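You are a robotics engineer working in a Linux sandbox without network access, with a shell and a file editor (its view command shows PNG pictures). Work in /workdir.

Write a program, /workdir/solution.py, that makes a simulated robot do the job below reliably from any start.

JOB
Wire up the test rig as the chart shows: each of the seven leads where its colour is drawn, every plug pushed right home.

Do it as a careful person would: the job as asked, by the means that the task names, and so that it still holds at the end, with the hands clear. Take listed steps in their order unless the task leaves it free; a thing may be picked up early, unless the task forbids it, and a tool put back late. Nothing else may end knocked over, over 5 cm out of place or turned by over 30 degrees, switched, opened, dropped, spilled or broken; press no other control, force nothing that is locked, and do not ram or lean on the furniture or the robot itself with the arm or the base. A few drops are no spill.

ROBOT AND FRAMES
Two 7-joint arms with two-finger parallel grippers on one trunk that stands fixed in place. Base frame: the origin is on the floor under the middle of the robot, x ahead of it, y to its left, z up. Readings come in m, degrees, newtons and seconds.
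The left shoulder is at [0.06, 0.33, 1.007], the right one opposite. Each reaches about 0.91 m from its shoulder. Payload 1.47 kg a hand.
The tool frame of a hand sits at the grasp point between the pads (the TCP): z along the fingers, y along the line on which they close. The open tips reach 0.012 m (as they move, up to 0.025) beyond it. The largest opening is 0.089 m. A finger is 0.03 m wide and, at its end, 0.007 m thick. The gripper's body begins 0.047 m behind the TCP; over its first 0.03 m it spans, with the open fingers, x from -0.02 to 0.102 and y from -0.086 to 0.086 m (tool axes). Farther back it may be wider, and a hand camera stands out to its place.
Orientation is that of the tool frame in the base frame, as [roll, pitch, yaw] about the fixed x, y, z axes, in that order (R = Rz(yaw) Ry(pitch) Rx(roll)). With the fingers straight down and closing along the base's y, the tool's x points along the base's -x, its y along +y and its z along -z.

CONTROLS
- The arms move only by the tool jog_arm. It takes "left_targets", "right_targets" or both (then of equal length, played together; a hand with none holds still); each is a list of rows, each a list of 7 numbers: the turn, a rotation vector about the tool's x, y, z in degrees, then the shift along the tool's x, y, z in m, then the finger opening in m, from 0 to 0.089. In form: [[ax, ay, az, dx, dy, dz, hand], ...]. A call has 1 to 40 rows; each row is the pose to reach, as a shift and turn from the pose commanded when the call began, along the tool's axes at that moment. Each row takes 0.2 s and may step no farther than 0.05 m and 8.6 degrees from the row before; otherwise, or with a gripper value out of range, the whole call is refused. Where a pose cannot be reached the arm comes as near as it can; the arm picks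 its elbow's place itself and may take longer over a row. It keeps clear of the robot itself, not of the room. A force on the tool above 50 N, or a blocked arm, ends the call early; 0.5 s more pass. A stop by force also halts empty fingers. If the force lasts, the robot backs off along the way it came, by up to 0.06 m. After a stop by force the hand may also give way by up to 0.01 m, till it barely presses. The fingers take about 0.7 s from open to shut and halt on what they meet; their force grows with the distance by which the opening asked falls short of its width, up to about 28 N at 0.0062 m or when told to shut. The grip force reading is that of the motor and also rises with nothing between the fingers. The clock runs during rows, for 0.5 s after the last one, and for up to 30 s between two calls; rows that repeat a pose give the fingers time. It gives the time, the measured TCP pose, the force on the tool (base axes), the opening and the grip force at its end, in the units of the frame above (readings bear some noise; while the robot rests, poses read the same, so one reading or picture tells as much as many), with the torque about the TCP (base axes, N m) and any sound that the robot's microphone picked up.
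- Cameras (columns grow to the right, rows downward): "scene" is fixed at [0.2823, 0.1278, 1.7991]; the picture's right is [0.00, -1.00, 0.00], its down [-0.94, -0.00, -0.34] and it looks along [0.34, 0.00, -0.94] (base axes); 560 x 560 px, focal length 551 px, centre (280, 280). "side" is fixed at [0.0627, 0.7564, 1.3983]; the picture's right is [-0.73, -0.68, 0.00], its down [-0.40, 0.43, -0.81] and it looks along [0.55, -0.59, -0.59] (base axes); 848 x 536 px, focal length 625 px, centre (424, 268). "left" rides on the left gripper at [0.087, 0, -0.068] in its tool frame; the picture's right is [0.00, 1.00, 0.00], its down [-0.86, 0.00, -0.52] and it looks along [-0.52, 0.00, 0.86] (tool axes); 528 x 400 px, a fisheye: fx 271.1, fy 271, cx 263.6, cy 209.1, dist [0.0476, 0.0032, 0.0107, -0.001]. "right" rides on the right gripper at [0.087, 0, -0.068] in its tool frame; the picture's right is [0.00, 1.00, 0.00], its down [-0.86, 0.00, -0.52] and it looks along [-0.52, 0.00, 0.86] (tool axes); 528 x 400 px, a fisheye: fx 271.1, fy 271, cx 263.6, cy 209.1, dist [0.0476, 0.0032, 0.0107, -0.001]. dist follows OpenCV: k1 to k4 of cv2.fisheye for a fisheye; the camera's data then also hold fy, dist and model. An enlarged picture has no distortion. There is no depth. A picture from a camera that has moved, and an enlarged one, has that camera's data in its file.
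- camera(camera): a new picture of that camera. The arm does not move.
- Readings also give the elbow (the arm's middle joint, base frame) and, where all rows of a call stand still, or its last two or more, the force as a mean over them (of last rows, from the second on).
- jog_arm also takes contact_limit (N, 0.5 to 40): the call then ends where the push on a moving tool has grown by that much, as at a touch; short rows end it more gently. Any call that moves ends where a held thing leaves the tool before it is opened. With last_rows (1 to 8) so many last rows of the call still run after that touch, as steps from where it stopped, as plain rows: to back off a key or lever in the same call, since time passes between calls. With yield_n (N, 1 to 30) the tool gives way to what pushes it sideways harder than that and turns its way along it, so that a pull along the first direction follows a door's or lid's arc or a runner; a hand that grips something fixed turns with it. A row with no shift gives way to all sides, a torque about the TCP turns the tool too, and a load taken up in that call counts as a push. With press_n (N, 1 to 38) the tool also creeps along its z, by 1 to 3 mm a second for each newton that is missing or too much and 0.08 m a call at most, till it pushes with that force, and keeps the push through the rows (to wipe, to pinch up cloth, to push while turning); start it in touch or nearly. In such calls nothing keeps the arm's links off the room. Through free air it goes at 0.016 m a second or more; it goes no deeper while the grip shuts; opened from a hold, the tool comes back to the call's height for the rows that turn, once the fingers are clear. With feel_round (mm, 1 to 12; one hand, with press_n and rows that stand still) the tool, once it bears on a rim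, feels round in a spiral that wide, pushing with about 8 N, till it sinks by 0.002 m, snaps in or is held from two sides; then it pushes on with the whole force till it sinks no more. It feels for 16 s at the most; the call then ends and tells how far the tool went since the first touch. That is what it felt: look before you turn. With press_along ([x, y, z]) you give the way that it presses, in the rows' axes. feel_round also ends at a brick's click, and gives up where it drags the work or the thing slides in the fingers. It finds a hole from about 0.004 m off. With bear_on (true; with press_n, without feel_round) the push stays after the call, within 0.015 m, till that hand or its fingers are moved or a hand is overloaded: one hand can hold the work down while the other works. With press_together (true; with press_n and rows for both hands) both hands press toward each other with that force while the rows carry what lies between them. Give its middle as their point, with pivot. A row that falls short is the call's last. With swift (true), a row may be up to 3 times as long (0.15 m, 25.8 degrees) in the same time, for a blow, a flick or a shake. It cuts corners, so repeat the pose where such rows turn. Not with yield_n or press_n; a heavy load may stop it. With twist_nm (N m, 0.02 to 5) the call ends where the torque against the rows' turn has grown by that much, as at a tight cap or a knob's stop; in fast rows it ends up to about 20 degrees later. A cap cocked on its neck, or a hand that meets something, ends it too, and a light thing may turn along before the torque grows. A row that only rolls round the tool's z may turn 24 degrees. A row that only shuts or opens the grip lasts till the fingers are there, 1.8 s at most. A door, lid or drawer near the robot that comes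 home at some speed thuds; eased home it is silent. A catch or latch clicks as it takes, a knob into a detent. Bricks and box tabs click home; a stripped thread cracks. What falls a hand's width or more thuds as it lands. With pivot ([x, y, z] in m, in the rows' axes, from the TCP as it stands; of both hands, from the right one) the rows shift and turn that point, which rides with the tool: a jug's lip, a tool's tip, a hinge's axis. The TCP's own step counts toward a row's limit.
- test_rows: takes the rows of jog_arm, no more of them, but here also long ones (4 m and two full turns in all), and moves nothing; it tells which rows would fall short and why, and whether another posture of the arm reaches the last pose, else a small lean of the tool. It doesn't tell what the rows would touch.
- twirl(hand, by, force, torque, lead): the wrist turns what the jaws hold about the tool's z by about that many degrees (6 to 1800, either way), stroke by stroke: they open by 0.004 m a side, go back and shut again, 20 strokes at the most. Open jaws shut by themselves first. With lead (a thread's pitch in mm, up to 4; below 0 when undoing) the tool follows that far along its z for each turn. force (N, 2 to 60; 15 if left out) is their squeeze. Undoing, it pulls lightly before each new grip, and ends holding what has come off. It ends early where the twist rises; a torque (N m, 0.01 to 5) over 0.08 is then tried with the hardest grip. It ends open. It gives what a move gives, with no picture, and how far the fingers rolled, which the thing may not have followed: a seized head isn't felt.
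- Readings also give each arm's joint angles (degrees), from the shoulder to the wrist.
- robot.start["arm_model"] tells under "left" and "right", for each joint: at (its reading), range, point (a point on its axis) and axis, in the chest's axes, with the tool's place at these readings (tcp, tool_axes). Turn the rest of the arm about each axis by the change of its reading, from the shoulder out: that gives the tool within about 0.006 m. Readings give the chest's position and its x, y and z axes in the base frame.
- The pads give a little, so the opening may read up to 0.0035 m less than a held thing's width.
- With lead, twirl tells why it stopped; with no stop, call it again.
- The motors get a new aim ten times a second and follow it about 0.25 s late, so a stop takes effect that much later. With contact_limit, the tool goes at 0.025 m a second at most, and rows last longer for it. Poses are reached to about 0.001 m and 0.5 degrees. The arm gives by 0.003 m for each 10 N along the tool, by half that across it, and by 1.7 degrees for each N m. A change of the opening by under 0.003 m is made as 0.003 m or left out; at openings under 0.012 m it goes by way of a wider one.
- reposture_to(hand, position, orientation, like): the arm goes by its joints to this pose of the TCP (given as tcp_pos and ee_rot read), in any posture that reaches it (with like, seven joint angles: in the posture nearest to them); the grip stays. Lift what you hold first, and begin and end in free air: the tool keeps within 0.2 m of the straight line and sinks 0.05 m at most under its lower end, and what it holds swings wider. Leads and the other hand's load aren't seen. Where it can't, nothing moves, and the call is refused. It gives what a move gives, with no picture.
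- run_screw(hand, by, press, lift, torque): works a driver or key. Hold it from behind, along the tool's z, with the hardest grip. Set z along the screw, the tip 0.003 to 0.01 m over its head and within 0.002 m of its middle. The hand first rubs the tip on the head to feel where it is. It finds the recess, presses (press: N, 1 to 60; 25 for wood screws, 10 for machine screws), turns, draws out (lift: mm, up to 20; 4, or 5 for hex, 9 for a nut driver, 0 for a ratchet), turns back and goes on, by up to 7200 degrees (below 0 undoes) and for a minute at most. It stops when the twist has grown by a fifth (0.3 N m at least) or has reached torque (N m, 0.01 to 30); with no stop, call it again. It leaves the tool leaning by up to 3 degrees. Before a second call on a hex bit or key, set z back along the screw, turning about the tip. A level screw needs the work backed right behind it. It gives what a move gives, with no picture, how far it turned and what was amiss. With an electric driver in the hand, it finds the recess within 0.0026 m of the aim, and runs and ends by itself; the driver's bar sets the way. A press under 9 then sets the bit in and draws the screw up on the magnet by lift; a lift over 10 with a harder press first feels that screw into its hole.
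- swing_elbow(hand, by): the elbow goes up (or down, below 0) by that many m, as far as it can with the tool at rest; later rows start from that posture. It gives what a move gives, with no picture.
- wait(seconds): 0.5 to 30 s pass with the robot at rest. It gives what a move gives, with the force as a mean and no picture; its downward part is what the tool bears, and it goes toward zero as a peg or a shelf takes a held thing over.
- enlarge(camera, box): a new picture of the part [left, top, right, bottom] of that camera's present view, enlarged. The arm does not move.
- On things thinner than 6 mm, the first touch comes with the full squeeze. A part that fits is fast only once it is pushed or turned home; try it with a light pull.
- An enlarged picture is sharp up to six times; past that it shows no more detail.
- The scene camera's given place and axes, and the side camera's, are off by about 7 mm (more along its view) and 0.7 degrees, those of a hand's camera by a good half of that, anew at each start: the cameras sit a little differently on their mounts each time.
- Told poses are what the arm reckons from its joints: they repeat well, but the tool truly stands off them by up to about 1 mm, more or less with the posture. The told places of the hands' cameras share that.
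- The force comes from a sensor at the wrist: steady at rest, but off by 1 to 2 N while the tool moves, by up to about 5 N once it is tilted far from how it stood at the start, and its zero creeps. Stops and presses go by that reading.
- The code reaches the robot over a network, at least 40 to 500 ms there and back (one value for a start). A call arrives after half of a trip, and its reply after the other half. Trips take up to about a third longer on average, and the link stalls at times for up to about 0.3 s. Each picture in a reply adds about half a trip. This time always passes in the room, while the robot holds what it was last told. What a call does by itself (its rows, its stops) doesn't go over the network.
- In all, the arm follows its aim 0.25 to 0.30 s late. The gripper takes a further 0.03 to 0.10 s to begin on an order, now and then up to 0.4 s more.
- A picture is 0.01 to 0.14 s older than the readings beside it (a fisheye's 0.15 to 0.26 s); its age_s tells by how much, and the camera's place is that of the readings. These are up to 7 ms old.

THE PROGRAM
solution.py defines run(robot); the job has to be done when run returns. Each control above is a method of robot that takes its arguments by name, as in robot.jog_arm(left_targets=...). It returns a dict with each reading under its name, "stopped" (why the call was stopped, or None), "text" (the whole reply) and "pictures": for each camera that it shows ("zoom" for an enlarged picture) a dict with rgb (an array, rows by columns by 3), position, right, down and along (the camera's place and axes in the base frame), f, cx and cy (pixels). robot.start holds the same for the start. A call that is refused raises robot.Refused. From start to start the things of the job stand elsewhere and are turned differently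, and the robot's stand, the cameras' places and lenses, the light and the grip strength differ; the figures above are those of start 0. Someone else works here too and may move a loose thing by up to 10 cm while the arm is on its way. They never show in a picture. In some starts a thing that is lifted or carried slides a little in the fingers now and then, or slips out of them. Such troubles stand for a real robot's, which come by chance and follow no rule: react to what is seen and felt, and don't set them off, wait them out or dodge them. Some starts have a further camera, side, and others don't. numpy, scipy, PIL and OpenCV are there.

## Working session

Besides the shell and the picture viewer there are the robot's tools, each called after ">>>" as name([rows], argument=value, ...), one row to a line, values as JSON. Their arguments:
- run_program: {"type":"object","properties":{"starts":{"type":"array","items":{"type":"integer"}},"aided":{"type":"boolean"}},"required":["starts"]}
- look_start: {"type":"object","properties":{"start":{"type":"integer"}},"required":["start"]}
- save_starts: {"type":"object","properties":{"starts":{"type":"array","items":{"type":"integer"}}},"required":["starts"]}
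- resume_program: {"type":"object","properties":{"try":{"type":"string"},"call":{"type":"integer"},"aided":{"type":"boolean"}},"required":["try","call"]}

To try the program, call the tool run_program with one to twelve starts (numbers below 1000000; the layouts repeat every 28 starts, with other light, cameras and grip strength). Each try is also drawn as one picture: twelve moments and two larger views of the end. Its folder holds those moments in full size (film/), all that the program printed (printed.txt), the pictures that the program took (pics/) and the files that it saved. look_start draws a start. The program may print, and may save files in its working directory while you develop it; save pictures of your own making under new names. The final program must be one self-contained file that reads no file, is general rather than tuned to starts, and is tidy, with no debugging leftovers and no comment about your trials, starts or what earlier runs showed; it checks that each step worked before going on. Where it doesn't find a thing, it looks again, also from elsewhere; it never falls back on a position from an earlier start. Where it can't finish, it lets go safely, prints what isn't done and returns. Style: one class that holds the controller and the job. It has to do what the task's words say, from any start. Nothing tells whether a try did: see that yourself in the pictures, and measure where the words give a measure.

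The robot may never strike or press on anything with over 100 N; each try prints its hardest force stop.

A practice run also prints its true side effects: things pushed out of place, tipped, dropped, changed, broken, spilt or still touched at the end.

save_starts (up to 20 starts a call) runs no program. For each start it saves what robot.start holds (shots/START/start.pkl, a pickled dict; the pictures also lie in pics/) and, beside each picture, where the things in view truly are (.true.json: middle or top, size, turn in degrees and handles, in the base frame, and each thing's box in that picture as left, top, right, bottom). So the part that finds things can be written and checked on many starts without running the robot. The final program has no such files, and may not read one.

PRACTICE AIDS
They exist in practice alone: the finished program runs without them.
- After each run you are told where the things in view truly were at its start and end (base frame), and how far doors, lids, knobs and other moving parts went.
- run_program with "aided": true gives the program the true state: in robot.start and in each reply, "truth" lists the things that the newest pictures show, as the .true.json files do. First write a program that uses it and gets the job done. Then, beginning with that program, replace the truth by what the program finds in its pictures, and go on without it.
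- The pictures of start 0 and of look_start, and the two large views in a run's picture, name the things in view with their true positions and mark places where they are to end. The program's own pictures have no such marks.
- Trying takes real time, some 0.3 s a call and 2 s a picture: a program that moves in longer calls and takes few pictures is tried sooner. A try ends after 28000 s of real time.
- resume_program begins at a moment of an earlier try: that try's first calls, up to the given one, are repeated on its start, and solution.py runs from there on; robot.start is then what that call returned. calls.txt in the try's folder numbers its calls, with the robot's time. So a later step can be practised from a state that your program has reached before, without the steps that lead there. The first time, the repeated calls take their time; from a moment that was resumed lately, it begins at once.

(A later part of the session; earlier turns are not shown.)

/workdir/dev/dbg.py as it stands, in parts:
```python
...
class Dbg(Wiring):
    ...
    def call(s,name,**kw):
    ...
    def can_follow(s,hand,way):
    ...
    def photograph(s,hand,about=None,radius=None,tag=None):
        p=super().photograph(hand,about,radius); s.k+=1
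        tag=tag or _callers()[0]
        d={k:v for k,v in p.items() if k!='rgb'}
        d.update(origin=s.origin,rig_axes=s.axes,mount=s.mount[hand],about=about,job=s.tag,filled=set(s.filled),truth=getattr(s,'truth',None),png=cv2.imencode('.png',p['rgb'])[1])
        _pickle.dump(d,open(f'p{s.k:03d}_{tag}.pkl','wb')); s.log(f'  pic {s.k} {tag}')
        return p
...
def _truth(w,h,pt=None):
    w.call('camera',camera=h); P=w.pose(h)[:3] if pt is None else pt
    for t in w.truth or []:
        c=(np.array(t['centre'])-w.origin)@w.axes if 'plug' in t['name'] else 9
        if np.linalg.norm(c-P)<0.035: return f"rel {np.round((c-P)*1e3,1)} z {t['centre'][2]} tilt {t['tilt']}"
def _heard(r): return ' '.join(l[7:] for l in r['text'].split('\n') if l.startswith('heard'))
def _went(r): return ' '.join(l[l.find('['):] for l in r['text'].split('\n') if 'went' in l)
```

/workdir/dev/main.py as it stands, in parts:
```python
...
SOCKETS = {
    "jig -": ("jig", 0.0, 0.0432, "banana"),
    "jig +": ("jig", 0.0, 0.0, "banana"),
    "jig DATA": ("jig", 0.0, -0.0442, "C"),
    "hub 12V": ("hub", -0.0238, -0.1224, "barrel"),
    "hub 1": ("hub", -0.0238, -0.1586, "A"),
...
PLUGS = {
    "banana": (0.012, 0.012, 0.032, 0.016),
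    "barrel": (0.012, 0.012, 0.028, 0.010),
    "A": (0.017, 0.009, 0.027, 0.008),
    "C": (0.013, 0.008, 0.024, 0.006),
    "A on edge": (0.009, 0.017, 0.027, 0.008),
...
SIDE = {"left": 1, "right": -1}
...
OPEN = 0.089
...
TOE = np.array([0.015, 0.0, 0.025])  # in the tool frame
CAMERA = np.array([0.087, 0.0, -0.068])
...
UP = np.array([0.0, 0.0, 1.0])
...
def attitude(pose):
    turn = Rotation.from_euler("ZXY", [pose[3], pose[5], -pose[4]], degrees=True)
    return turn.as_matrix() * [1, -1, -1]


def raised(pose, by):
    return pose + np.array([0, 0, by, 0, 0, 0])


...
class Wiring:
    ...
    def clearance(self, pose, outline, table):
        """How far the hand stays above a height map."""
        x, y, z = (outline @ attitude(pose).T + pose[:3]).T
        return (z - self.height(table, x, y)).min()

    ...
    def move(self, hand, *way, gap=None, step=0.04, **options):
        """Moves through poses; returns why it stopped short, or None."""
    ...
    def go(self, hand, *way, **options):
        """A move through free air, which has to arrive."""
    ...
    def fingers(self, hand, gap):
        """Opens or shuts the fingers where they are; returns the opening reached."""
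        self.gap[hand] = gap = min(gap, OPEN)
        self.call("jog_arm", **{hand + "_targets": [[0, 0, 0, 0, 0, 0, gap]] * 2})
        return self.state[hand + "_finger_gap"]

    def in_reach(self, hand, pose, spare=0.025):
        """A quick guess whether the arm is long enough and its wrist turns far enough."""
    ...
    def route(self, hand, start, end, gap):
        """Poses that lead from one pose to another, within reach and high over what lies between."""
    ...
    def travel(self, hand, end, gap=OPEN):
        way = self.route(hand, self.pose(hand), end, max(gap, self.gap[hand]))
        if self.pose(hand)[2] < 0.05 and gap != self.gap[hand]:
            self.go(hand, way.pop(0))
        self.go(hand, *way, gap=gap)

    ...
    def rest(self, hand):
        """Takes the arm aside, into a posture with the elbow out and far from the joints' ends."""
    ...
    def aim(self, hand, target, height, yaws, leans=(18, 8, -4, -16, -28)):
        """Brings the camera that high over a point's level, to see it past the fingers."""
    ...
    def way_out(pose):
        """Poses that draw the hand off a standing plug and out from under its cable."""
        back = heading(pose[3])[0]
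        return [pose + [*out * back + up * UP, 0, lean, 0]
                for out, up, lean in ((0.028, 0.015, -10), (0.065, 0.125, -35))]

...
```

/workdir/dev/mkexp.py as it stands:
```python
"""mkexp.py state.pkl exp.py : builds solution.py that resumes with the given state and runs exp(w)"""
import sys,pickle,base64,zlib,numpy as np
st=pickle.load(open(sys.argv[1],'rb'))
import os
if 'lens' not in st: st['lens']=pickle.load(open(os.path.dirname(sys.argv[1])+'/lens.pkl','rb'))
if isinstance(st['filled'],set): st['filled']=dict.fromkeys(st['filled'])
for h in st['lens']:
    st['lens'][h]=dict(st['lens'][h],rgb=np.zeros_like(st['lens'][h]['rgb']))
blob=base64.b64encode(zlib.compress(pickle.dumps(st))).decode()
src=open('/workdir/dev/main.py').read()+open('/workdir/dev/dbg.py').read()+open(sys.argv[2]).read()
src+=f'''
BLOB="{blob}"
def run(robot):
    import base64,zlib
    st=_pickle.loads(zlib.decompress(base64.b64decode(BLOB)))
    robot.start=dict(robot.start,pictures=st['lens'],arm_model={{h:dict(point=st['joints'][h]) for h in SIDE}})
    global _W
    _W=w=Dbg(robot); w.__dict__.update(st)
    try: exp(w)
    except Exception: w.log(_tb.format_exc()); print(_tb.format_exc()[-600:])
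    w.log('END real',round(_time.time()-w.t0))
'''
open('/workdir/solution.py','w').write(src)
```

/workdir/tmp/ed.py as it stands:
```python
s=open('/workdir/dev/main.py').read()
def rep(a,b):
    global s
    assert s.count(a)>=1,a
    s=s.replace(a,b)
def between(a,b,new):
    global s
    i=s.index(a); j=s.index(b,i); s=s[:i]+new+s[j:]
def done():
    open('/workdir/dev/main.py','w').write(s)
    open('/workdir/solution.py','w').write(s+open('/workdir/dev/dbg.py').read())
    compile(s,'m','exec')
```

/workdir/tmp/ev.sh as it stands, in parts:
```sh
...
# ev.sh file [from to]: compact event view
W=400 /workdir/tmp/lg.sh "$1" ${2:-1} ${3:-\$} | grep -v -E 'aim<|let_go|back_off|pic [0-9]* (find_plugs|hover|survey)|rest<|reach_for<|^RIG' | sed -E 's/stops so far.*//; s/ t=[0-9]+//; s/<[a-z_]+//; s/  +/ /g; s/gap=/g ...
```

```bash
cd /workdir && grep -v 'cannot follow' runs/023_start1/log.txt | sed -n '38,75p' | sed -E 's/ t=[0-9]+//; s/F=\[[^]]*\] gap=[0-9.]+//; s/(stopped|the left tool).*//' | cut -c1-130; grep 'cannot follow' runs/023_start{1,3,4,5}/log.txt | sed -E 's/.*\(row [0-9]+: //; s/;.*//' | sort | uniq -c | sort -rn | head -8
```

```text
  44 fingers<take l [-18.4 127.9 0.6 | 16 -29.8 0]  q=[-30, 36, 28, 104, -10, 74, 18]
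  45 gauge<deliver l [13.0 5.2 200.1 | -12 59.9 -0]  q=[46, -10, -34, 168, 5, -40, -8]
  pic 12 gauge
  47 fit_held<gauge l [28.1 5.4 214.9 | -12 59.9 -0]  q=[45, -11, -33, 166, 6, -36, -10]
  pic 13 second
  held 0 lean 60 tip -6.0 -44.0 roll 0 true tilt 1
  49 push_in<deliver l [5.3 42.9 111.2 | -0 60.2 0]  q=[45, 22, -31, 167, 8, -64, 14]
  50 push_in<deliver l [6.7 43.5 86.8 | 0 59.7 -0]  q=[43, 30, -29, 165, 8, -68, 18]
  51 press<push_in l [5.3 41.5 66.2 | 0 61.2 -0]  q=[41, 38, -26, 162, 10, -74, 21] 
  52 fingers<push_in l [5.3 41.5 66.2 | 0 61.2 -0]  q=[41, 38, -26, 162, 10, -74, 21]
  53 push_in<deliver l [11.4 41.5 67.8 | -0 59.9 -0]  q=[41, 36, -27, 162, 8, -71, 20]
  54 press<push_in l [11.2 41.1 67.7 | 0 60.7 -0]  q=[41, 37, -26, 162, 9, -72, 20]
  55 press<push_in l [11.5 41.3 67.7 | 0 60.3 -0]  q=[41, 36, -26, 162, 8, -72, 20] 
  56 fingers<deliver l [9.1 41.1 66.6 | -0 59.7 0]  q=[41, 36, -26, 162, 9, -71, 20]
  57 deliver<take l [-55.4 41.5 191.9 | -0 24.8 -0]  q=[68, -14, -46, 128, 152, -41, -141]
== black supply - call 57 real 126
  131 aim<find_plugs l [5.7 -51.1 218.2 | -30 17.8 0]  q=[140, -28, -103, 98, 147, -59, -166]
  pic 14 find_plugs
  detect (-147,-67,0 270 ban 0.72) (-7,83,0 160 ban 0.71) (-147,-99,0 90 ban 0.59) (-34,81,0 0 ban 0.56) (-147,-182,0 90 ban 0.46)
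  136 aim<look_closely l [-161.2 -37.3 89.8 | -65 17.7 -0]  q=[112, -59, -71, 147, 117, -57, -163]
  pic 15 look_closely
  detect
  200 aim<look_closely l [-171.7 -120.4 90.2 | 40 17.9 -0]  q=[175, -37, -103, 127, 121, -68, -34]
  pic 16 look_closely
  detect
  203 aim<find_plugs l [71.6 285.1 219.9 | 0 17.9 -0]  q=[118, -65, -82, 77, 108, -86, -161]
  pic 17 find_plugs
  detect (-24,83,0 320 ban 0.79) (16,67,10 180 ban 0.64) (-49,67,10 0 ban 0.57)
  206 aim<look_closely l [-49.4 104.4 88.1 | -40 18.0 0]  q=[104, -72, -79, 130, 106, -69, -164]
  pic 18 look_closely
  detect (-24,84,0 344 ban 1.09) (11,71,0 156 ban 0.53) (42,65,10 164 ban 0.47)
  pic 19 back
>> take banana [-24.  84.   0.] 344
   no way
>> shift banana [-24.  84.   0.] 344
   no way
>> nudge banana [-24.  84.   0.] 344
  210 nudge<_m l [-10.3 80.3 32.1 | -16 -0.0 0]  q=[134, -65, -101, 107, 112, -74, -141]
   1925 joint 6, 7 at its end (1 is at the shoulder)
    110 joint 3, 5 at its end (1 is at the shoulder)
     16 joint 7 at its end (1 is at the shoulder)
      6 the arm would meet the robot's body
      4 joint 6 at its end (1 is at the shoulder)
      3 joint 1, 5 at its end (1 is at the shoulder)
      2 joint 5, 6 at its end (1 is at the shoulder)
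      1 joint 5 at its end (1 is at the shoulder)
```

```bash
cd /workdir && cat > tmp/e1.py <<'EOF'
import sys; sys.path.insert(0,'tmp')
from ed import *
between('''            for hand, side in SIDE.items():
                for yaw, leans in ((-180''','''                self.rest(hand)
            if attempt''','''            for hand, side in SIDE.items():
                way = self.origin + middle - self.joints[hand][0]
                bearing = np.degrees(np.arctan2(way[1], way[0])) * side
                for yaw, leans in ((-165, (-16, -28)), (-150, (12, 2, -8, -20, -35)), (-110, (8, -4, -16, -28)),
                                   (-75, (-12, -24)), (-35, (18, 8, 30, 42)), (10, (45, 55))):
                    yaws = [side * (bearing + yaw + 12 * attempt + more) for more in (0, 15, -15)]
                    if self.aim(hand, middle, 0.31, yaws, leans):
                        pictures.append(self.photograph(hand, middle, 0.19))
''')
between('''        for lean, yaw, more in sorted(product(leans''','''    # ---------------------------------------------------------------- finding the rig''','''        poses = []
        for lean, yaw, more in sorted(product(leans, yaws, (0, 0.05, 0.1)), key=lambda choice: (
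                abs(choice[0] - leans[0]) + abs(choice[1] - yaws[0]) / 5 + 250 * choice[2])):
            pose = np.array([0, 0, 0, yaw, lean, 0.0])
            sight = attitude(pose) @ ray
            pose[:3] = target + sight * (height + more) / sight[2] - attitude(pose) @ (CAMERA - TOE)
            if self.in_reach(hand, pose) and self.clearance(pose, outline, table) > 0.015:
                poses.append(pose)
        for index, pose in enumerate(poses[:2] + poses[:12:2]):
            if index == 2:
                self.rest(hand)
            if self.can_follow(hand, self.route(hand, self.pose(hand), pose, OPEN)):
                self.travel(hand, pose)
                return True
        return False

''')
done()
EOF
python tmp/e1.py && cat dev/main.py dev/dbg.py dev/x11.py > solution.py
```

```text
(no output)
```

>>> run_program(starts=[0,2,3,6,7,8], aided=true)

```text
start 0: the program ran to its end; ended at 365 s after 164 calls; force stops 0; side effects: tr white lead b is still touched; tr white lead is still touched; picture: runs/029_start0/film.png
truly, at the start (base frame, m): black lead middle [0.658, 0.296, 0.753]; black plug middle [0.53, 0.311, 0.756], turned -89.0 degrees; black plug middle [0.531, 0.277, 0.756], turned -89.0 degrees; red lead middle [0.707, 0.357, 0.753]; red plug middle [0.59, 0.383, 0.756], turned -72.0 degrees; red plug middle [0.601, 0.351, 0.756], turned -72.0 degrees; yellow lead middle [0.596, 0.415, 0.753]; yellow plug middle [0.468, 0.393, 0.756], turned -73.0 degrees; yellow plug middle [0.478, 0.36, 0.756], turned -73.0 degrees; grey lead middle [0.625, 0.576, 0.753]; grey plug middle [0.506, 0.529, 0.756], turned -51.0 degrees; grey plug middle [0.527, 0.503, 0.756], turned -51.0 degrees; white lead middle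 [0.702, -0.17, 0.754]; white plug middle [0.592, -0.111, 0.754], turned -106.0 degrees; white plug middle [0.582, -0.139, 0.754], turned -111.0 degrees; blue lead middle [0.716, -0.179, 0.754]
truly, at the end (base frame, m): black lead middle [0.658, 0.296, 0.753]; black plug middle [0.53, 0.311, 0.756], turned -89.0 degrees; black plug middle [0.531, 0.277, 0.756], turned -89.0 degrees; red lead middle [0.707, 0.357, 0.753]; red plug middle [0.59, 0.383, 0.756], turned -72.0 degrees; red plug middle [0.601, 0.351, 0.756], turned -72.0 degrees; yellow lead middle [0.596, 0.415, 0.753]; yellow plug middle [0.468, 0.393, 0.756], turned -73.0 degrees; yellow plug middle [0.478, 0.36, 0.756], turned -73.0 degrees; grey lead middle [0.625, 0.576, 0.753]; grey plug middle [0.506, 0.529, 0.756], turned -51.0 degrees; grey plug middle [0.527, 0.503, 0.756], turned -51.0 degrees; white lead middle [0.59, -0.106, 0.803]; white plug middle [0.535, -0.106, 0.755], turned -65.0 degrees; white plug middle [0.524, -0.108, 0.864], turned -74.0 degrees; blue lead middle [0.614, -0.086, 0.76]

start 2: the program ran to its end; ended at 141 s after 77 calls; force stops 0; side effects: none; picture: runs/029_start2/film.png
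truly, at the start (base frame, m): black lead middle [0.762, 0.334, 0.754]; black plug middle [0.634, 0.315, 0.756], turned -74.0 degrees; black plug middle [0.644, 0.282, 0.756], turned -74.0 degrees; red lead middle [0.664, 0.348, 0.757]; red plug middle [0.538, 0.371, 0.756], turned -95.0 degrees; red plug middle [0.535, 0.337, 0.756], turned -95.0 degrees; yellow lead middle [0.741, 0.401, 0.753]; yellow plug middle [0.621, 0.45, 0.756], turned -104.0 degrees; yellow plug middle [0.613, 0.417, 0.756], turned -104.0 degrees; grey lead middle [0.745, 0.547, 0.753]; grey plug middle [0.62, 0.531, 0.756], turned -75.0 degrees; grey plug middle [0.629, 0.498, 0.756], turned -75.0 degrees; white lead middle [0.731, -0.154, 0.752]; white plug middle [0.622, -0.091, 0.754], turned -112.0 degrees; white plug middle [0.609, -0.123, 0.754], turned -112.0 degrees; blue lead middle [0.641, -0.09, 0.759]
truly, at the end (base frame, m): black lead middle [0.762, 0.334, 0.754]; black plug middle [0.634, 0.315, 0.756], turned -74.0 degrees; black plug middle [0.644, 0.282, 0.756], turned -74.0 degrees; red lead middle [0.664, 0.348, 0.757]; red plug middle [0.538, 0.371, 0.756], turned -95.0 degrees; red plug middle [0.535, 0.337, 0.756], turned -95.0 degrees; yellow lead middle [0.741, 0.401, 0.753]; yellow plug middle [0.621, 0.45, 0.756], turned -104.0 degrees; yellow plug middle [0.613, 0.417, 0.756], turned -104.0 degrees; grey lead middle [0.745, 0.547, 0.753]; grey plug middle [0.62, 0.531, 0.756], turned -75.0 degrees; grey plug middle [0.629, 0.498, 0.756], turned -75.0 degrees; white lead middle [0.696, 0.0, 0.803]; white plug middle [0.621, -0.089, 0.758], turned 70.0 degrees; white plug middle [0.676, 0.167, 0.767], turned -152.0 degrees; blue lead middle [0.639, -0.085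, 0.76]

start 3: the program ran to its end; ended at 75 s after 54 calls; force stops 0; side effects: tr blue lead is still touched; picture: runs/029_start3/film.png
truly, at the start (base frame, m): black lead middle [0.647, 0.22, 0.753]; black plug middle [0.518, 0.205, 0.756], turned -76.0 degrees; black plug middle [0.527, 0.172, 0.756], turned -76.0 degrees; red lead middle [0.627, 0.261, 0.753]; red plug middle [0.518, 0.29, 0.756], turned -122.0 degrees; red plug middle [0.5, 0.261, 0.756], turned -122.0 degrees; yellow lead middle [0.546, 0.354, 0.753]; yellow plug middle [0.419, 0.377, 0.756], turned -93.0 degrees; yellow plug middle [0.418, 0.343, 0.756], turned -93.0 degrees; grey lead middle [0.635, 0.481, 0.753]; grey plug middle [0.51, 0.455, 0.756], turned -64.0 degrees; grey plug middle [0.525, 0.425, 0.756], turned -64.0 degrees; white lead middle [0.592, -0.204, 0.752]; white plug middle [0.466, -0.22, 0.754], turned -62.0 degrees; white plug middle [0.482, -0.25, 0.754], turned -62.0 degrees; blue lead middle [0.455, -0.228, 0.757]
truly, at the end (base frame, m): black lead middle [0.647, 0.22, 0.753]; black plug middle [0.518, 0.205, 0.756], turned -76.0 degrees; black plug middle [0.527, 0.172, 0.756], turned -76.0 degrees; red lead middle [0.627, 0.261, 0.753]; red plug middle [0.518, 0.29, 0.756], turned -122.0 degrees; red plug middle [0.5, 0.261, 0.756], turned -122.0 degrees; yellow lead middle [0.546, 0.354, 0.753]; yellow plug middle [0.419, 0.377, 0.756], turned -93.0 degrees; yellow plug middle [0.418, 0.343, 0.756], turned -93.0 degrees; grey lead middle [0.635, 0.481, 0.753]; grey plug middle [0.51, 0.455, 0.756], turned -64.0 degrees; grey plug middle [0.525, 0.425, 0.756], turned -64.0 degrees; white lead middle [0.592, -0.204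, 0.752]; white plug middle [0.466, -0.22, 0.754], turned -62.0 degrees; white plug middle [0.482, -0.25, 0.754], turned -61.0 degrees; blue lead middle [0.456, -0.23, 0.758]

start 6: the program ran to its end; ended at 57 s after 44 calls; force stops 0; side effects: none; picture: runs/029_start6/film.png
truly, at the start (base frame, m): black lead middle [0.73, 0.333, 0.755]; black plug middle [0.656, 0.355, 0.756], turned -125.0 degrees; black plug middle [0.636, 0.327, 0.756], turned -123.0 degrees; red lead middle [0.647, 0.371, 0.756]; red plug middle [0.536, 0.376, 0.756], turned -113.0 degrees; red plug middle [0.523, 0.345, 0.756], turned -113.0 degrees; yellow lead middle [0.632, 0.368, 0.753]; yellow plug middle [0.535, 0.454, 0.756], turned -124.0 degrees; yellow plug middle [0.516, 0.426, 0.756], turned -124.0 degrees; grey lead middle [0.67, 0.542, 0.753]; grey plug middle [0.556, 0.595, 0.756], turned -107.0 degrees; grey plug middle [0.546, 0.563, 0.756], turned -107.0 degrees; white lead middle [0.757, -0.078, 0.752]; white plug middle [0.636, -0.045, 0.754], turned -98.0 degrees; white plug middle [0.631, -0.078, 0.754], turned -98.0 degrees; blue lead middle [0.664, -0.156, 0.752]
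truly, at the end (base frame, m): black lead middle [0.73, 0.333, 0.755]; black plug middle [0.656, 0.355, 0.756], turned -125.0 degrees; black plug middle [0.636, 0.327, 0.756], turned -123.0 degrees; red lead middle [0.647, 0.371, 0.756]; red plug middle [0.536, 0.376, 0.756], turned -113.0 degrees; red plug middle [0.523, 0.345, 0.756], turned -113.0 degrees; yellow lead middle [0.632, 0.368, 0.753]; yellow plug middle [0.535, 0.454, 0.756], turned -124.0 degrees; yellow plug middle [0.516, 0.426, 0.756], turned -124.0 degrees; grey lead middle [0.67, 0.542, 0.753]; grey plug middle [0.556, 0.595, 0.756], turned -107.0 degrees; grey plug middle [0.546, 0.563, 0.756], turned -107.0 degrees; white lead middle [0.757, -0.078, 0.752]; white plug middle [0.636, -0.045, 0.754], turned -98.0 degrees; white plug middle [0.631, -0.078, 0.754], turned -98.0 degrees; blue lead middle [0.664, -0.156, 0.752]

start 7: the program ran to its end; ended at 222 s after 121 calls; force stops 0; side effects: tr blue lead is still touched; picture: runs/029_start7/film.png
truly, at the start (base frame, m): black lead middle [0.623, 0.154, 0.753]; black plug middle [0.492, 0.151, 0.756], turned -73.0 degrees; black plug middle [0.502, 0.118, 0.756], turned -73.0 degrees; red lead middle [0.704, 0.198, 0.753]; red plug middle [0.576, 0.215, 0.756], turned -90.0 degrees; red plug middle [0.576, 0.181, 0.756], turned -90.0 degrees; yellow lead middle [0.591, 0.299, 0.753]; yellow plug middle [0.467, 0.265, 0.756], turned -66.0 degrees; yellow plug middle [0.478, 0.233, 0.756], turned -67.0 degrees; grey lead middle [0.637, 0.307, 0.755]; grey plug middle [0.542, 0.391, 0.756], turned -119.0 degrees; grey plug middle [0.523, 0.362, 0.756], turned -126.0 degrees; white lead middle [0.667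, -0.244, 0.752]; white plug middle [0.539, -0.246, 0.754], turned -65.0 degrees; white plug middle [0.553, -0.277, 0.754], turned -65.0 degrees; blue lead middle [0.585, -0.315, 0.752]
truly, at the end (base frame, m): black lead middle [0.623, 0.154, 0.753]; black plug middle [0.492, 0.151, 0.756], turned -73.0 degrees; black plug middle [0.502, 0.118, 0.756], turned -73.0 degrees; red lead middle [0.704, 0.198, 0.753]; red plug middle [0.576, 0.215, 0.756], turned -90.0 degrees; red plug middle [0.576, 0.181, 0.756], turned -90.0 degrees; yellow lead middle [0.591, 0.299, 0.753]; yellow plug middle [0.467, 0.265, 0.756], turned -66.0 degrees; yellow plug middle [0.478, 0.233, 0.756], turned -67.0 degrees; grey lead middle [0.637, 0.307, 0.755]; grey plug middle [0.542, 0.391, 0.756], turned -119.0 degrees; grey plug middle [0.523, 0.362, 0.756], turned -126.0 degrees; white lead middle [0.621, -0.324, 0.754]; white plug middle [0.513, -0.256, 0.754], turned -97.0 degrees; white plug middle [0.498, -0.331, 0.754], turned -71.0 degrees; blue lead middle [0.583, -0.314, 0.752]

start 8: the program ran to its end; ended at 124 s after 69 calls; force stops 0; side effects: tr blue lead is still touched; picture: runs/029_start8/film.png
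truly, at the start (base frame, m): black lead middle [0.517, 0.369, 0.754]; black plug middle [0.406, 0.314, 0.756], turned -48.0 degrees; black plug middle [0.423, 0.273, 0.756], turned -49.0 degrees; red lead middle [0.498, 0.32, 0.753]; red plug middle [0.399, 0.408, 0.756], turned -124.0 degrees; red plug middle [0.378, 0.363, 0.756], turned -117.0 degrees; yellow lead middle [0.565, 0.497, 0.754]; yellow plug middle [0.448, 0.452, 0.756], turned -61.0 degrees; yellow plug middle [0.457, 0.421, 0.756], turned -65.0 degrees; grey lead middle [0.563, 0.488, 0.755]; grey plug middle [0.445, 0.534, 0.756], turned -99.0 degrees; grey plug middle [0.438, 0.501, 0.756], turned -100.0 degrees; white lead middle [0.608, -0.108, 0.752]; white plug middle [0.482, -0.115, 0.754], turned -78.0 degrees; white plug middle [0.489, -0.149, 0.754], turned -78.0 degrees; blue lead middle [0.503, -0.191, 0.752]
truly, at the end (base frame, m): black lead middle [0.517, 0.369, 0.754]; black plug middle [0.406, 0.314, 0.756], turned -48.0 degrees; black plug middle [0.423, 0.273, 0.756], turned -49.0 degrees; red lead middle [0.498, 0.32, 0.753]; red plug middle [0.399, 0.408, 0.756], turned -124.0 degrees; red plug middle [0.378, 0.363, 0.756], turned -117.0 degrees; yellow lead middle [0.565, 0.497, 0.754]; yellow plug middle [0.448, 0.452, 0.756], turned -61.0 degrees; yellow plug middle [0.457, 0.421, 0.756], turned -65.0 degrees; grey lead middle [0.563, 0.488, 0.755]; grey plug middle [0.445, 0.534, 0.756], turned -99.0 degrees; grey plug middle [0.438, 0.501, 0.756], turned -100.0 degrees; white lead middle [0.537, -0.171, 0.755]; white plug middle [0.443, -0.107, 0.754], turned -94.0 degrees; white plug middle [0.396, -0.187, 0.755], turned -79.0 degrees; blue lead middle [0.503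, -0.192, 0.752]
```

```bash
cd /workdir; for f in runs/029_start*/log.txt; do echo $f $(grep -c 'pic' $f) $(grep RIG $f | cut -c1-40); sed -n '/^RIG/,$p' $f | grep -v -E '^RIG|lies' | tr -s ' ' | sed 's/\[ /[/g; s/met //; s/rel //; s/tilt /t/g; s/z 0\./z/g' | cut -c1-210; done
```

```text
runs/029_start0/log.txt 10 RIG [0.5676 0.1814 0.7507] -0.0768645169
30 feel g13.3 -0.2 err [0.6 -0.7] [-4.6 0.8 -18.6] z806 t4 | [-0.0023, 0.0011, -0.0067] [-1.5 0.8 -6.1] z799 t4 | 10@63.9 12@63.9 14@64.0 19@64.0 22@64.1 25@63.9 | FAIL
45 own g0.0 2.4 err [-0. 0.2] None | touch [-0.4 -0. -3.5] sank 4.2 [-0.9 0.5 -7.7] None | 1@57.3 3@57.6 7@57.6 11@57.7 14@57.8 18@57.8 21@57.9 24@57.9 | FAIL
45 feel g0.0 -0.3 err [-0.6 1.1] None | [-0.0066, -0.0059, 0.0] [-6.5 -6.2 -7.5] None | 9@57.5 14@57.5 17@57.6 21@57.7 25@57.6 | FAIL
30 own g8.5 -0.2 err [0.9 -0.8] [-5. -0.6 -19.1] z811 t172 | touch [0.9 0.1 2.1] sank -2.7 sank -1.7 [0.1 -3.1 3.8] z807 t176 | -9@73.8 -7@72.4 -5@71.1 -3@69.3 -1@68.9 3@68.7 5@68.1 8@66.3 7@62.8 9@62.5 | FAIL
30 feel g13.3 2.7 err [-0.3 -0.5] [-7. 0.8 -17.2] z808 t38 | [-0.007, 0.0047, -0.0034] [-6.6 5.9 -6.9] z797 t50 | 8@63.1 12@63.2 16@63.2 18@63.3 22@63.3 27@63.3 | FAIL
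Traceback (most recent call last):
 File "solution.py", line 1267, in run
 try: w.survey(); exp(w)
 ~~~^^^
 File "solution.py", line 1263, in exp
 put=np.array([-0.06,-0.36,0,20,-sl,0]); w.travel(h,raised(put,0.04)+[0.03,0.01,0,0,0,0],0); w.go(h,raised(put,0.02)); w.touch_down(h,put); w.let_go(h)
 ~~~~~~~~^^^^^^^^^^^^^^^^^^^^^^^^^^^^^^^^^^^^^^^^^^
 File "solution.py", line 347, in travel
 self.go(hand, *way, gap=gap)
 ~~~~~~~^^^^^^^^^^^^^^^^^^^^^
 File "solution.py", line 299, in go
 raise RuntimeError(f"the {hand} hand did not arrive ({stopped or 'out of reach'})")
RuntimeError: the right hand did not arrive (out of reach)

runs/029_start2/log.txt 10 RIG [0.6173 0.1827 0.7505] -0.0441562009
30 feel g12.8 2.8 err [0.1 1.1] [0.6 -2. -17.8] z807 t5 | [-0.0011, 0.0027, -0.0076] [-0.6 4.7 -8.5] None | 0@61.5 4@61.6 7@61.6 10@61.7 14@61.9 16@61.9 20@62.0 23@62.1 | FAIL
the right hand did not arrive (out of reach)
runs/029_start3/log.txt 12 RIG [0.4661 0.0826 0.7501] -0.0815554722
runs/029_start6/log.txt 9 RIG [0.6173 0.2329 0.7492] 0.09619076562
the right hand did not arrive (out of reach)
runs/029_start7/log.txt 10 RIG [0.5666 0.032 0.7498] 0.27251632910
30 feel g12.9 0.6 err [-0.1 0.4] [-4.4 0.2 -17.9] z806 t5 | [-0.0044, 0.0002, -0.0063] [-4.3 0.1 -3.6] z799 t8 | 1@66.4 6@66.4 10@66.3 13@66.4 15@66.0 20@66.0 25@65.9 | FAIL
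45 own g13.3 0.6 err [0.5 -1.9] [-5.4 -0.2 -12.8] z806 t5 | touch [0.5 -1.4 0.2] sank 0.3 sank 0.7 [1.9 -2.3 -0.5] z802 t11 | 3@64.5 7@64.5 12@64.5 16@64.6 19@64.3 22@63.9 24@63.6 | FAIL
45 feel g13.3 1.7 err [0.3 -0. ] [-3.1 -0.1 -12.8] z806 t0 | [-0.0038, -0.0008, -0.0056] [-3.2 -1.2 -4.3] z8 t8 | 0@60.7 6@60.7 10@60.7 15@60.7 18@61.0 23@61.1 | FAIL
runs/029_start8/log.txt 11 RIG [0.4666 0.1822 0.7502] 0.03511034362
30 feel g13.2 0.1 err [0. -1.1] [-4.1 -0.3 -18.4] z806 t8 | [0.0002, 0.0011, -0.0073] [0.6 0. -6.2] z799 t4 | 9@63.8 13@63.8 17@63.9 21@64.0 25@64.0 | FAIL
```

```bash
cd /workdir && grep -E '^==|^RIG' runs/021_start5/log.txt | cut -c1-60 | tail -7; ls runs/021_start5/state* | tail -8 | tr '\n' ' '; cat > dev/x12.py <<'EOF'
def exp(w):
    h='right'; S='jig DATA'; w.yaw[h]=w.pose(h)[3]
    log=w.log; w.log=lambda *a:None
    place=w.sockets[S]; firm=np.array([*place+[0.011,0,0.030],0,60,0])
    near,far=w.way_out(firm)
    w.travel(h,far,0.023); w.go(h,near,firm,step=0.02); w.fingers(h,0)
    F0=np.array(w.state[h+'_wrist_force']); home=w.pose(h); log(home,F0,_truth(w,h))
    def step(shift):
        p=w.pose(h)
        r=w.call('jog_arm',**{h+'_targets':[[0,0,0,*np.array(shift)*1e-3@attitude(p),0]]*3})
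        return np.round((w.pose(h)-home)[:3]*1e3,1),np.round(w.state[h+'_wrist_force']-F0,1),_heard(r)
    for i in range(9): log('out',*step([0.3,0,1.5]))
    w.move(h,raised(home,0.008)); log(_truth(w,h))
    for i in range(14):
        d,F,s=step([0,0,-1] if i<3 else [-0.3,0,-1.3]); log('in',d,F,s)
    w.move(h,raised(w.pose(h),-0.003),step=0.001,contact_limit=1)
    for dx,dy in [(0.5,0),(1,0),(1.5,0),(2,0),(-0.5,0),(-1,0),(-1.5,0),(-2,0),(0,0.5),(0,1),(0,1.5),(0,2),(0,-1),(0,-2),(1,1),(-1,-1)]:
        w.move(h,raised(w.pose(h),0.012),step=0.003)
        m=home+[dx*1e-3,dy*1e-3,0.0075,0,0,0]; w.move(h,m)
        for k in range(3):
            e=(m-w.pose(h))[:3]*1e3
            if max(abs(e[:2]))>0.2: step(e)
        p0=np.round((w.pose(h)-home)[:3]*1e3,1)
        a=step([0,0,-4]); b=step([-1,0,-4])
        log(dx,dy,p0,a[0],a[1],b[0],b[1],a[2],b[2])
        w.move(h,raised(w.pose(h),-0.003),step=0.001,contact_limit=1)
    log(_truth(w,h))
EOF
```

```text
== grey hub 12V call 181 real 528
== white jig DATA call 213 real 617
== white hub 1 call 260 real 756
== green hub 2 call 290 real 837
== green purple phone call 306 real 895
== blue hub 3 call 322 real 953
== blue pink phone call 338 real 1011
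runs/021_start5/state_0165.pkl runs/021_start5/state_0181.pkl runs/021_start5/state_0213.pkl runs/021_start5/state_0260.pkl runs/021_start5/state_0290.pkl runs/021_start5/state_0306.pkl runs/021_start5/state_0322.pkl runs/021_start5/state_0338.pkl 
```

```bash
cd /workdir && python dev/mkexp.py runs/021_start5/state_0260.pkl dev/x12.py
```

```text
(no output)
```

>>> resume_program(try="021_start5", call=260, aided=true)

```text
start 5: the program ran to its end; ended at 769 s after 152 calls; force stops 0; side effects: tr white lead b is still touched; picture: runs/030_start5/film.png
truly, at the start (base frame, m): black lead middle [0.708, 0.189, 0.753]; black plug middle [0.58, 0.203, 0.756], turned -89.0 degrees; black plug middle [0.58, 0.169, 0.756], turned -89.0 degrees; red lead middle [0.625, 0.293, 0.753]; red plug middle [0.497, 0.3, 0.756], turned -84.0 degrees; red plug middle [0.501, 0.266, 0.756], turned -84.0 degrees; yellow lead middle [0.707, 0.308, 0.753]; yellow plug middle [0.581, 0.338, 0.756], turned -95.0 degrees; yellow plug middle [0.578, 0.304, 0.756], turned -95.0 degrees; grey lead middle [0.71, 0.433, 0.753]; grey plug middle [0.584, 0.429, 0.756], turned -80.0 degrees; grey plug middle [0.59, 0.395, 0.756], turned -80.0 degrees; white lead middle [0.713, -0.193, 0.756]; white plug middle [0.587, -0.196, 0.754], turned -60.0 degrees; white plug middle [0.603, -0.226, 0.754], turned -60.0 degrees; blue lead middle [0.664, -0.255, 0.752]
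truly, at the end (base frame, m): black lead middle [0.663, 0.09, 0.842]; black plug middle [0.567, 0.125, 0.795], turned -90.0 degrees; black plug middle [0.667, 0.094, 0.831], turned 2.0 degrees; red lead middle [0.733, 0.074, 0.862]; red plug middle [0.667, 0.007, 0.803], turned 179.0 degrees; red plug middle [0.667, 0.128, 0.829], turned -89.0 degrees; yellow lead middle [0.669, 0.053, 0.857]; yellow plug middle [0.667, -0.031, 0.803], turned -180.0 degrees; yellow plug middle [0.567, 0.082, 0.795], turned -89.0 degrees; grey lead middle [0.592, 0.064, 0.871]; grey plug middle [0.543, -0.04, 0.794], turned -180.0 degrees; grey plug middle [0.667, 0.058, 0.83], turned -89.0 degrees; white lead middle [0.542, -0.063, 0.825]; white plug middle [0.582, -0.187, 0.759], turned 166.0 degrees; white plug middle [0.566, 0.039, 0.801], turned -89.0 degrees; blue lead middle [0.664, -0.255, 0.752]
```

```bash
cd /workdir && cat $(ls -d runs/* | tail -1)/log.txt | tr -s ' ' | sed 's/\[ /[/g' | cut -c1-200
```

```text
[0.0109 -0.0437 0.0677 0.2348 60.0006 0.2 ] [-0.2 -1.1 0.4] rel [-12.6 0. -22.4] z 0.795 tilt 3
out [0.1 -0.1 -0.1] [0.6 1.2 -3.4] 
out [0.2 -0.1 -0.1] [0.4 1.5 -7.2] 
out [0.4 -0. 1.3] [-2.2 0.3 -8.7] 
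out [1.5 0.4 6. ] [0.9 1.2 1.9] pop
out [0.7 0.2 6.3] [-2. 2. 0.] 
out [1.9 -0.3 8.1] [0.2 1. -1.1] 
out [1.7 -0.2 8.9] [0.2 1.3 -1.5] 
out [2.7 0.1 11. ] [0.3 1.5 -1.5] 
out [3. -0.6 11.7] [0.1 1.6 -0.8] 
rel [-12.9 0.7 -22.4] z 0.804 tilt 2
in [-0.5 0. 7.6] [0.2 1.1 -1.2] 
in [0.1 0.1 7.5] [2. 1.5 0.5] 
in [0.3 0.3 6.2] [1. 0.9 2.4] 
in [0.2 0.3 5.9] [1.9 1.3 2.6] 
in [-0.1 0.3 5.3] [1.3 0.9 4.4] 
in [-0.1 0.3 5. ] [0.6 0.2 6.3] 
in [-0.3 0.4 5. ] [1.6 -0.3 7.7] 
in [-0.2 0.4 5. ] [0.9 -1.2 9.4] 
in [-0.3 0.4 4.9] [0.3 -1.8 10.9] 
in [-0.3 0.3 4.8] [-0.7 -1.9 12.5] 
in [-0.3 0.2 3.7] [-0.9 -2.7 12.8] 
in [-0.4 0. 3.5] [-0.4 -2.3 14.1] 
in [-0.5 -0.1 3. ] [-0.4 -1.7 14.2] 
in [0.1 -0.1 -0. ] [0.8 -2. 12.7] snap
0.5 0 [0.6 0.1 7. ] [0.4 0.5 5.5] [-0.8 0.3 3.2] [0.2 0.6 5.5] [-2.1 -1.2 9. ] 
1 0 [1.4 -0.2 7.4] [0.8 1.1 5.3] [-2. 1.3 2.4] [0.6 1. 5.5] [-2.6 -0.1 8.6] 
1.5 0 [1.4 0.6 8.3] [1.2 0.7 5.7] [-0.8 0.6 2.2] [1.1 0.7 5.6] [-1.5 0.2 7. ] 
2 0 [2. -0.1 7.3] [1.6 0.7 5.4] [-1.2 0.7 3.2] [1.3 0.8 5.4] [-2.3 -0.9 8.3] 
-0.5 0 [-0.5 0.4 8. ] [-0.6 0.8 5.9] [-1.3 0.4 2.8] [-0.8 0.9 6. ] [-2.7 -1.2 8.8] 
-1 0 [-0.9 0.3 8. ] [-0.8 0.6 5.9] [-1.7 1.6 2.6] [-1. 0.6 6. ] [-2.8 -0.7 9. ] 
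-1.5 0 [-1.2 -0.7 7.7] [-1.3 -0.3 5.8] [-1.2 0.3 3.4] [-1.4 -0.2 5.9] [-2.4 -1. 8.8] 
-2 0 [-1.7 -0.8 7.2] [-1.7 -0.6 6. ] [-1.3 0.3 3.3] [-1.9 -0.5 6.1] [-2.7 -1.1 8.9] 
0 0.5 [0.1 0. 7.5] [0.2 0.6 5.1] [-0.7 0.8 2.4] [0.2 0.4 4.7] [-1.9 -0.4 7.1] 
0 1 [0.7 1.7 7.8] [0.5 1.8 5.5] [-1.2 0.3 2.5] [0.3 1.7 5.6] [-2.4 -1.1 8.5] 
0 1.5 [-0.2 1.4 6.9] [0. 1.7 5.3] [-1.2 0.8 3.3] [-0.1 1.7 5.5] [-2.5 -0.4 8.3] 
0 2 [0.1 3. 7.9] [0.3 3.3 5.4] [-1.5 0.6 2.6] [0.1 3.2 5.5] [-2.7 -1.2 8.6] 
0 -1 [-0.8 -1.5 7.8] [0.2 -1.5 5.4] [0.4 1.4 2.4] [-0. -1. 4.9] [0.4 0.6 6.6] 
0 -2 [0.6 -1.7 7.1] [0.3 -1.2 5.8] [-1.3 1.5 2.3] [0.3 -1. 4.3] [-1.6 0.7 6.6] 
1 1 [0.8 0.3 7.9] [0.5 1. 5.4] [-1.8 0.5 2.4] [0.2 0.9 5.4] [-2.8 -1.3 8.2] 
-1 -1 [-0.3 -0.5 6.6] [-0.2 0.3 5.3] [-0.9 1.1 2.3] [-0.6 0.2 4.1] [-1.5 0. 7.7] 
rel [-11.8 0.6 -21.2] z 0.801 tilt 5
```

```bash
cd /workdir && cat > dev/x13.py <<'EOF'
def rel(w,h):
    w.call('camera',camera=h); P=w.pose(h)[:3]
    for t in w.truth or []:
        c=(np.array(t['centre'])-w.origin)@w.axes if 'plug' in t['name'] else 9
        if np.linalg.norm(c-P)<0.033 and abs((c-P)[1])<0.005: return c-P,t['tilt'],t['centre'][2]
    return np.zeros(3),-1,0
def exp(w):
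    h='right'; w.yaw[h]=w.pose(h)[3]
    log=w.log; w.log=lambda *a:None
    o=w.origin.copy(); w.travel(h,np.array([-0.05,-0.2,0.2,0,50,0]))
    for x,y in product((0.466,0.516),(0.032,0.132,0.232)):
        out=[]
        for S in ('jig DATA','hub 1','hub 3'):
            ok=[]
            for lean in (60,66,72,78):
                p=np.array([*w.sockets[S]+[0.004+x-o[0],y-o[1],0.028],0,lean,0])
                ok.append('+' if w.can_follow(h,[raised(p,0.1),p]) else '-')
            out.append(''.join(ok))
        log(x,y,out)
    for S in SOCKS:
        place=w.sockets[S]; kind=SOCKETS[S][3]; W_,T_,L_,tip=PLUGS[kind]
        firm=np.array([*place+[0.011,0,0.030],0,60,0]); near,far=w.way_out(firm)
        w.travel(h,far,W_+0.008); w.go(h,near,firm,step=0.02)
        for err in ERRS:
          for name,lean,depth,behind in VAR:
            g=np.array([*place+[depth or T_/2,0,behind],0,lean,0])
            w.move(h,g,step=0.005); w.fingers(h,0); home=w.pose(h)
            w.move(h,raised(home,0.016),step=0.004); r0,t0,_=rel(w,h)
            w.move(h,home+[err[0]*1e-3,err[1]*1e-3,tip+0.004,0,0,0]); w.snapped=False; t=w.state['clock']
            r=w.call('jog_arm',right_targets=[[0]*7]*3,press_n=24,feel_round=4,press_along=(-attitude(home)[2]).tolist()); t=w.state['clock']-t
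            r1,t1,z=rel(w,h)
            log(S,name,err,f"t{t0}",_went(r),np.round((w.pose(h)-home)[:3]*1e3,1),f"{t:.0f}s slid {(r1-r0)[2]*1e3:.1f} t{t1} z{z}",'OK' if w.snapped else 'FAIL')
            if not r['stopped']: w.move(h,raised(w.pose(h),-0.003),step=0.001,contact_limit=1)
            for k in range(4):
                if w.snapped: break
                if z<=place[2]+w.origin[2]+(L_+tip)/2-0.002:
                    w.fingers(h,W_+0.006); w.move(h,raised(firm,0.003),step=0.005); w.fingers(h,0)
                else:
                    w.move(h,raised(w.pose(h),0.01),step=0.004); r1,t1,z=rel(w,h); p=w.pose(h)
                    sg=np.sign(r1[0]-r0[0]) or 1
                    m=np.array([0,0,0,0,p[4]-sg*t1,0.0]); c=attitude(m)@(attitude(p).T@r1); m[:3]=place+(L_+tip)/2*UP+0.004*UP-c; m[1]=home[1]
                    w.move(h,m)
                r=w.call('jog_arm',right_targets=[[0]*7]*3,press_n=24,feel_round=4,press_along=(-attitude(w.pose(h))[2]).tolist())
                r1,t1,z=rel(w,h); log('    again',_went(r),t1,z,w.snapped)
                if not r['stopped']: w.move(h,raised(w.pose(h),-0.003),step=0.001,contact_limit=1)
            if not w.snapped: return
            w.fingers(h,W_+0.006)
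        w.go(h,near,far,step=0.02)
SOCKS=['hub 1','jig DATA']
ERRS=[(1,0.5),(-1,-0.5),(2,-1),(-2,1)]
VAR=[('seated',60,0.010,0.028),('steep',72,0,0.0295),('now',60,0,0.0275)]
EOF
python dev/mkexp.py runs/021_start5/state_0290.pkl dev/x13.py
```

```text
(no output)
```

>>> resume_program(try="021_start5", call=290, aided=true)

```text
start 5: the program ran to its end; ended at 765 s after 113 calls; force stops 0; side effects: tr white lead a is still touched; picture: runs/031_start5/film.png
truly, at the start (base frame, m): black lead middle [0.708, 0.189, 0.753]; black plug middle [0.58, 0.203, 0.756], turned -89.0 degrees; black plug middle [0.58, 0.169, 0.756], turned -89.0 degrees; red lead middle [0.625, 0.293, 0.753]; red plug middle [0.497, 0.3, 0.756], turned -84.0 degrees; red plug middle [0.501, 0.266, 0.756], turned -84.0 degrees; yellow lead middle [0.707, 0.308, 0.753]; yellow plug middle [0.581, 0.338, 0.756], turned -95.0 degrees; yellow plug middle [0.578, 0.304, 0.756], turned -95.0 degrees; grey lead middle [0.71, 0.433, 0.753]; grey plug middle [0.584, 0.429, 0.756], turned -80.0 degrees; grey plug middle [0.59, 0.395, 0.756], turned -80.0 degrees; white lead middle [0.713, -0.193, 0.756]; white plug middle [0.587, -0.196, 0.754], turned -60.0 degrees; white plug middle [0.603, -0.226, 0.754], turned -60.0 degrees; blue lead middle [0.664, -0.255, 0.752]
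truly, at the end (base frame, m): black lead middle [0.663, 0.09, 0.842]; black plug middle [0.567, 0.125, 0.795], turned -90.0 degrees; black plug middle [0.667, 0.094, 0.831], turned 2.0 degrees; red lead middle [0.733, 0.074, 0.862]; red plug middle [0.667, 0.007, 0.803], turned 179.0 degrees; red plug middle [0.667, 0.128, 0.829], turned -89.0 degrees; yellow lead middle [0.669, 0.053, 0.857]; yellow plug middle [0.667, -0.031, 0.803], turned -180.0 degrees; yellow plug middle [0.567, 0.082, 0.795], turned -89.0 degrees; grey lead middle [0.592, 0.064, 0.871]; grey plug middle [0.543, -0.04, 0.794], turned -180.0 degrees; grey plug middle [0.667, 0.058, 0.83], turned -89.0 degrees; white lead middle [0.523, -0.035, 0.814]; white plug middle [0.541, -0.076, 0.797], turned -90.0 degrees; white plug middle [0.567, 0.038, 0.795], turned -92.0 degrees; blue lead middle [0.664, -0.255, 0.752]
```

```bash
cd /workdir; cat $(ls -d runs/* | tail -1)/log.txt | tr -s ' ' | sed 's/\[ /[/g' | cut -c1-200
```

```text
0.466 0.032 ['++++', '++++', '++++']
0.466 0.132 ['++++', '++++', '++++']
0.466 0.232 ['++++', '++++', '++++']
0.516 0.032 ['++++', '++++', '++++']
0.516 0.132 ['++++', '++++', '++++']
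0.516 0.232 ['++++', '++++', '++++']
hub 1 seated (1, 0.5) t0 [-0.0028, -0.0008, -0.009] [-2.7 0.1 0.4] 10s slid 0.4 t5 z0.794 OK
hub 1 steep (1, 0.5) t3 [-0.004, -0.0013, -0.0071] [-5.3 -1. 4.4] 12s slid 0.5 t11 z0.798 FAIL
 again [0.0, 0.0014, -0.0017] 5 0.798 False
 again [-0.0001, 0.0007, -0.0016] 2 0.798 False
 again [-0.0013, 0.0008, -0.0011] 1 0.799 False
 again [-0.0026, -0.0003, -0.0029] 6 0.797 False
```

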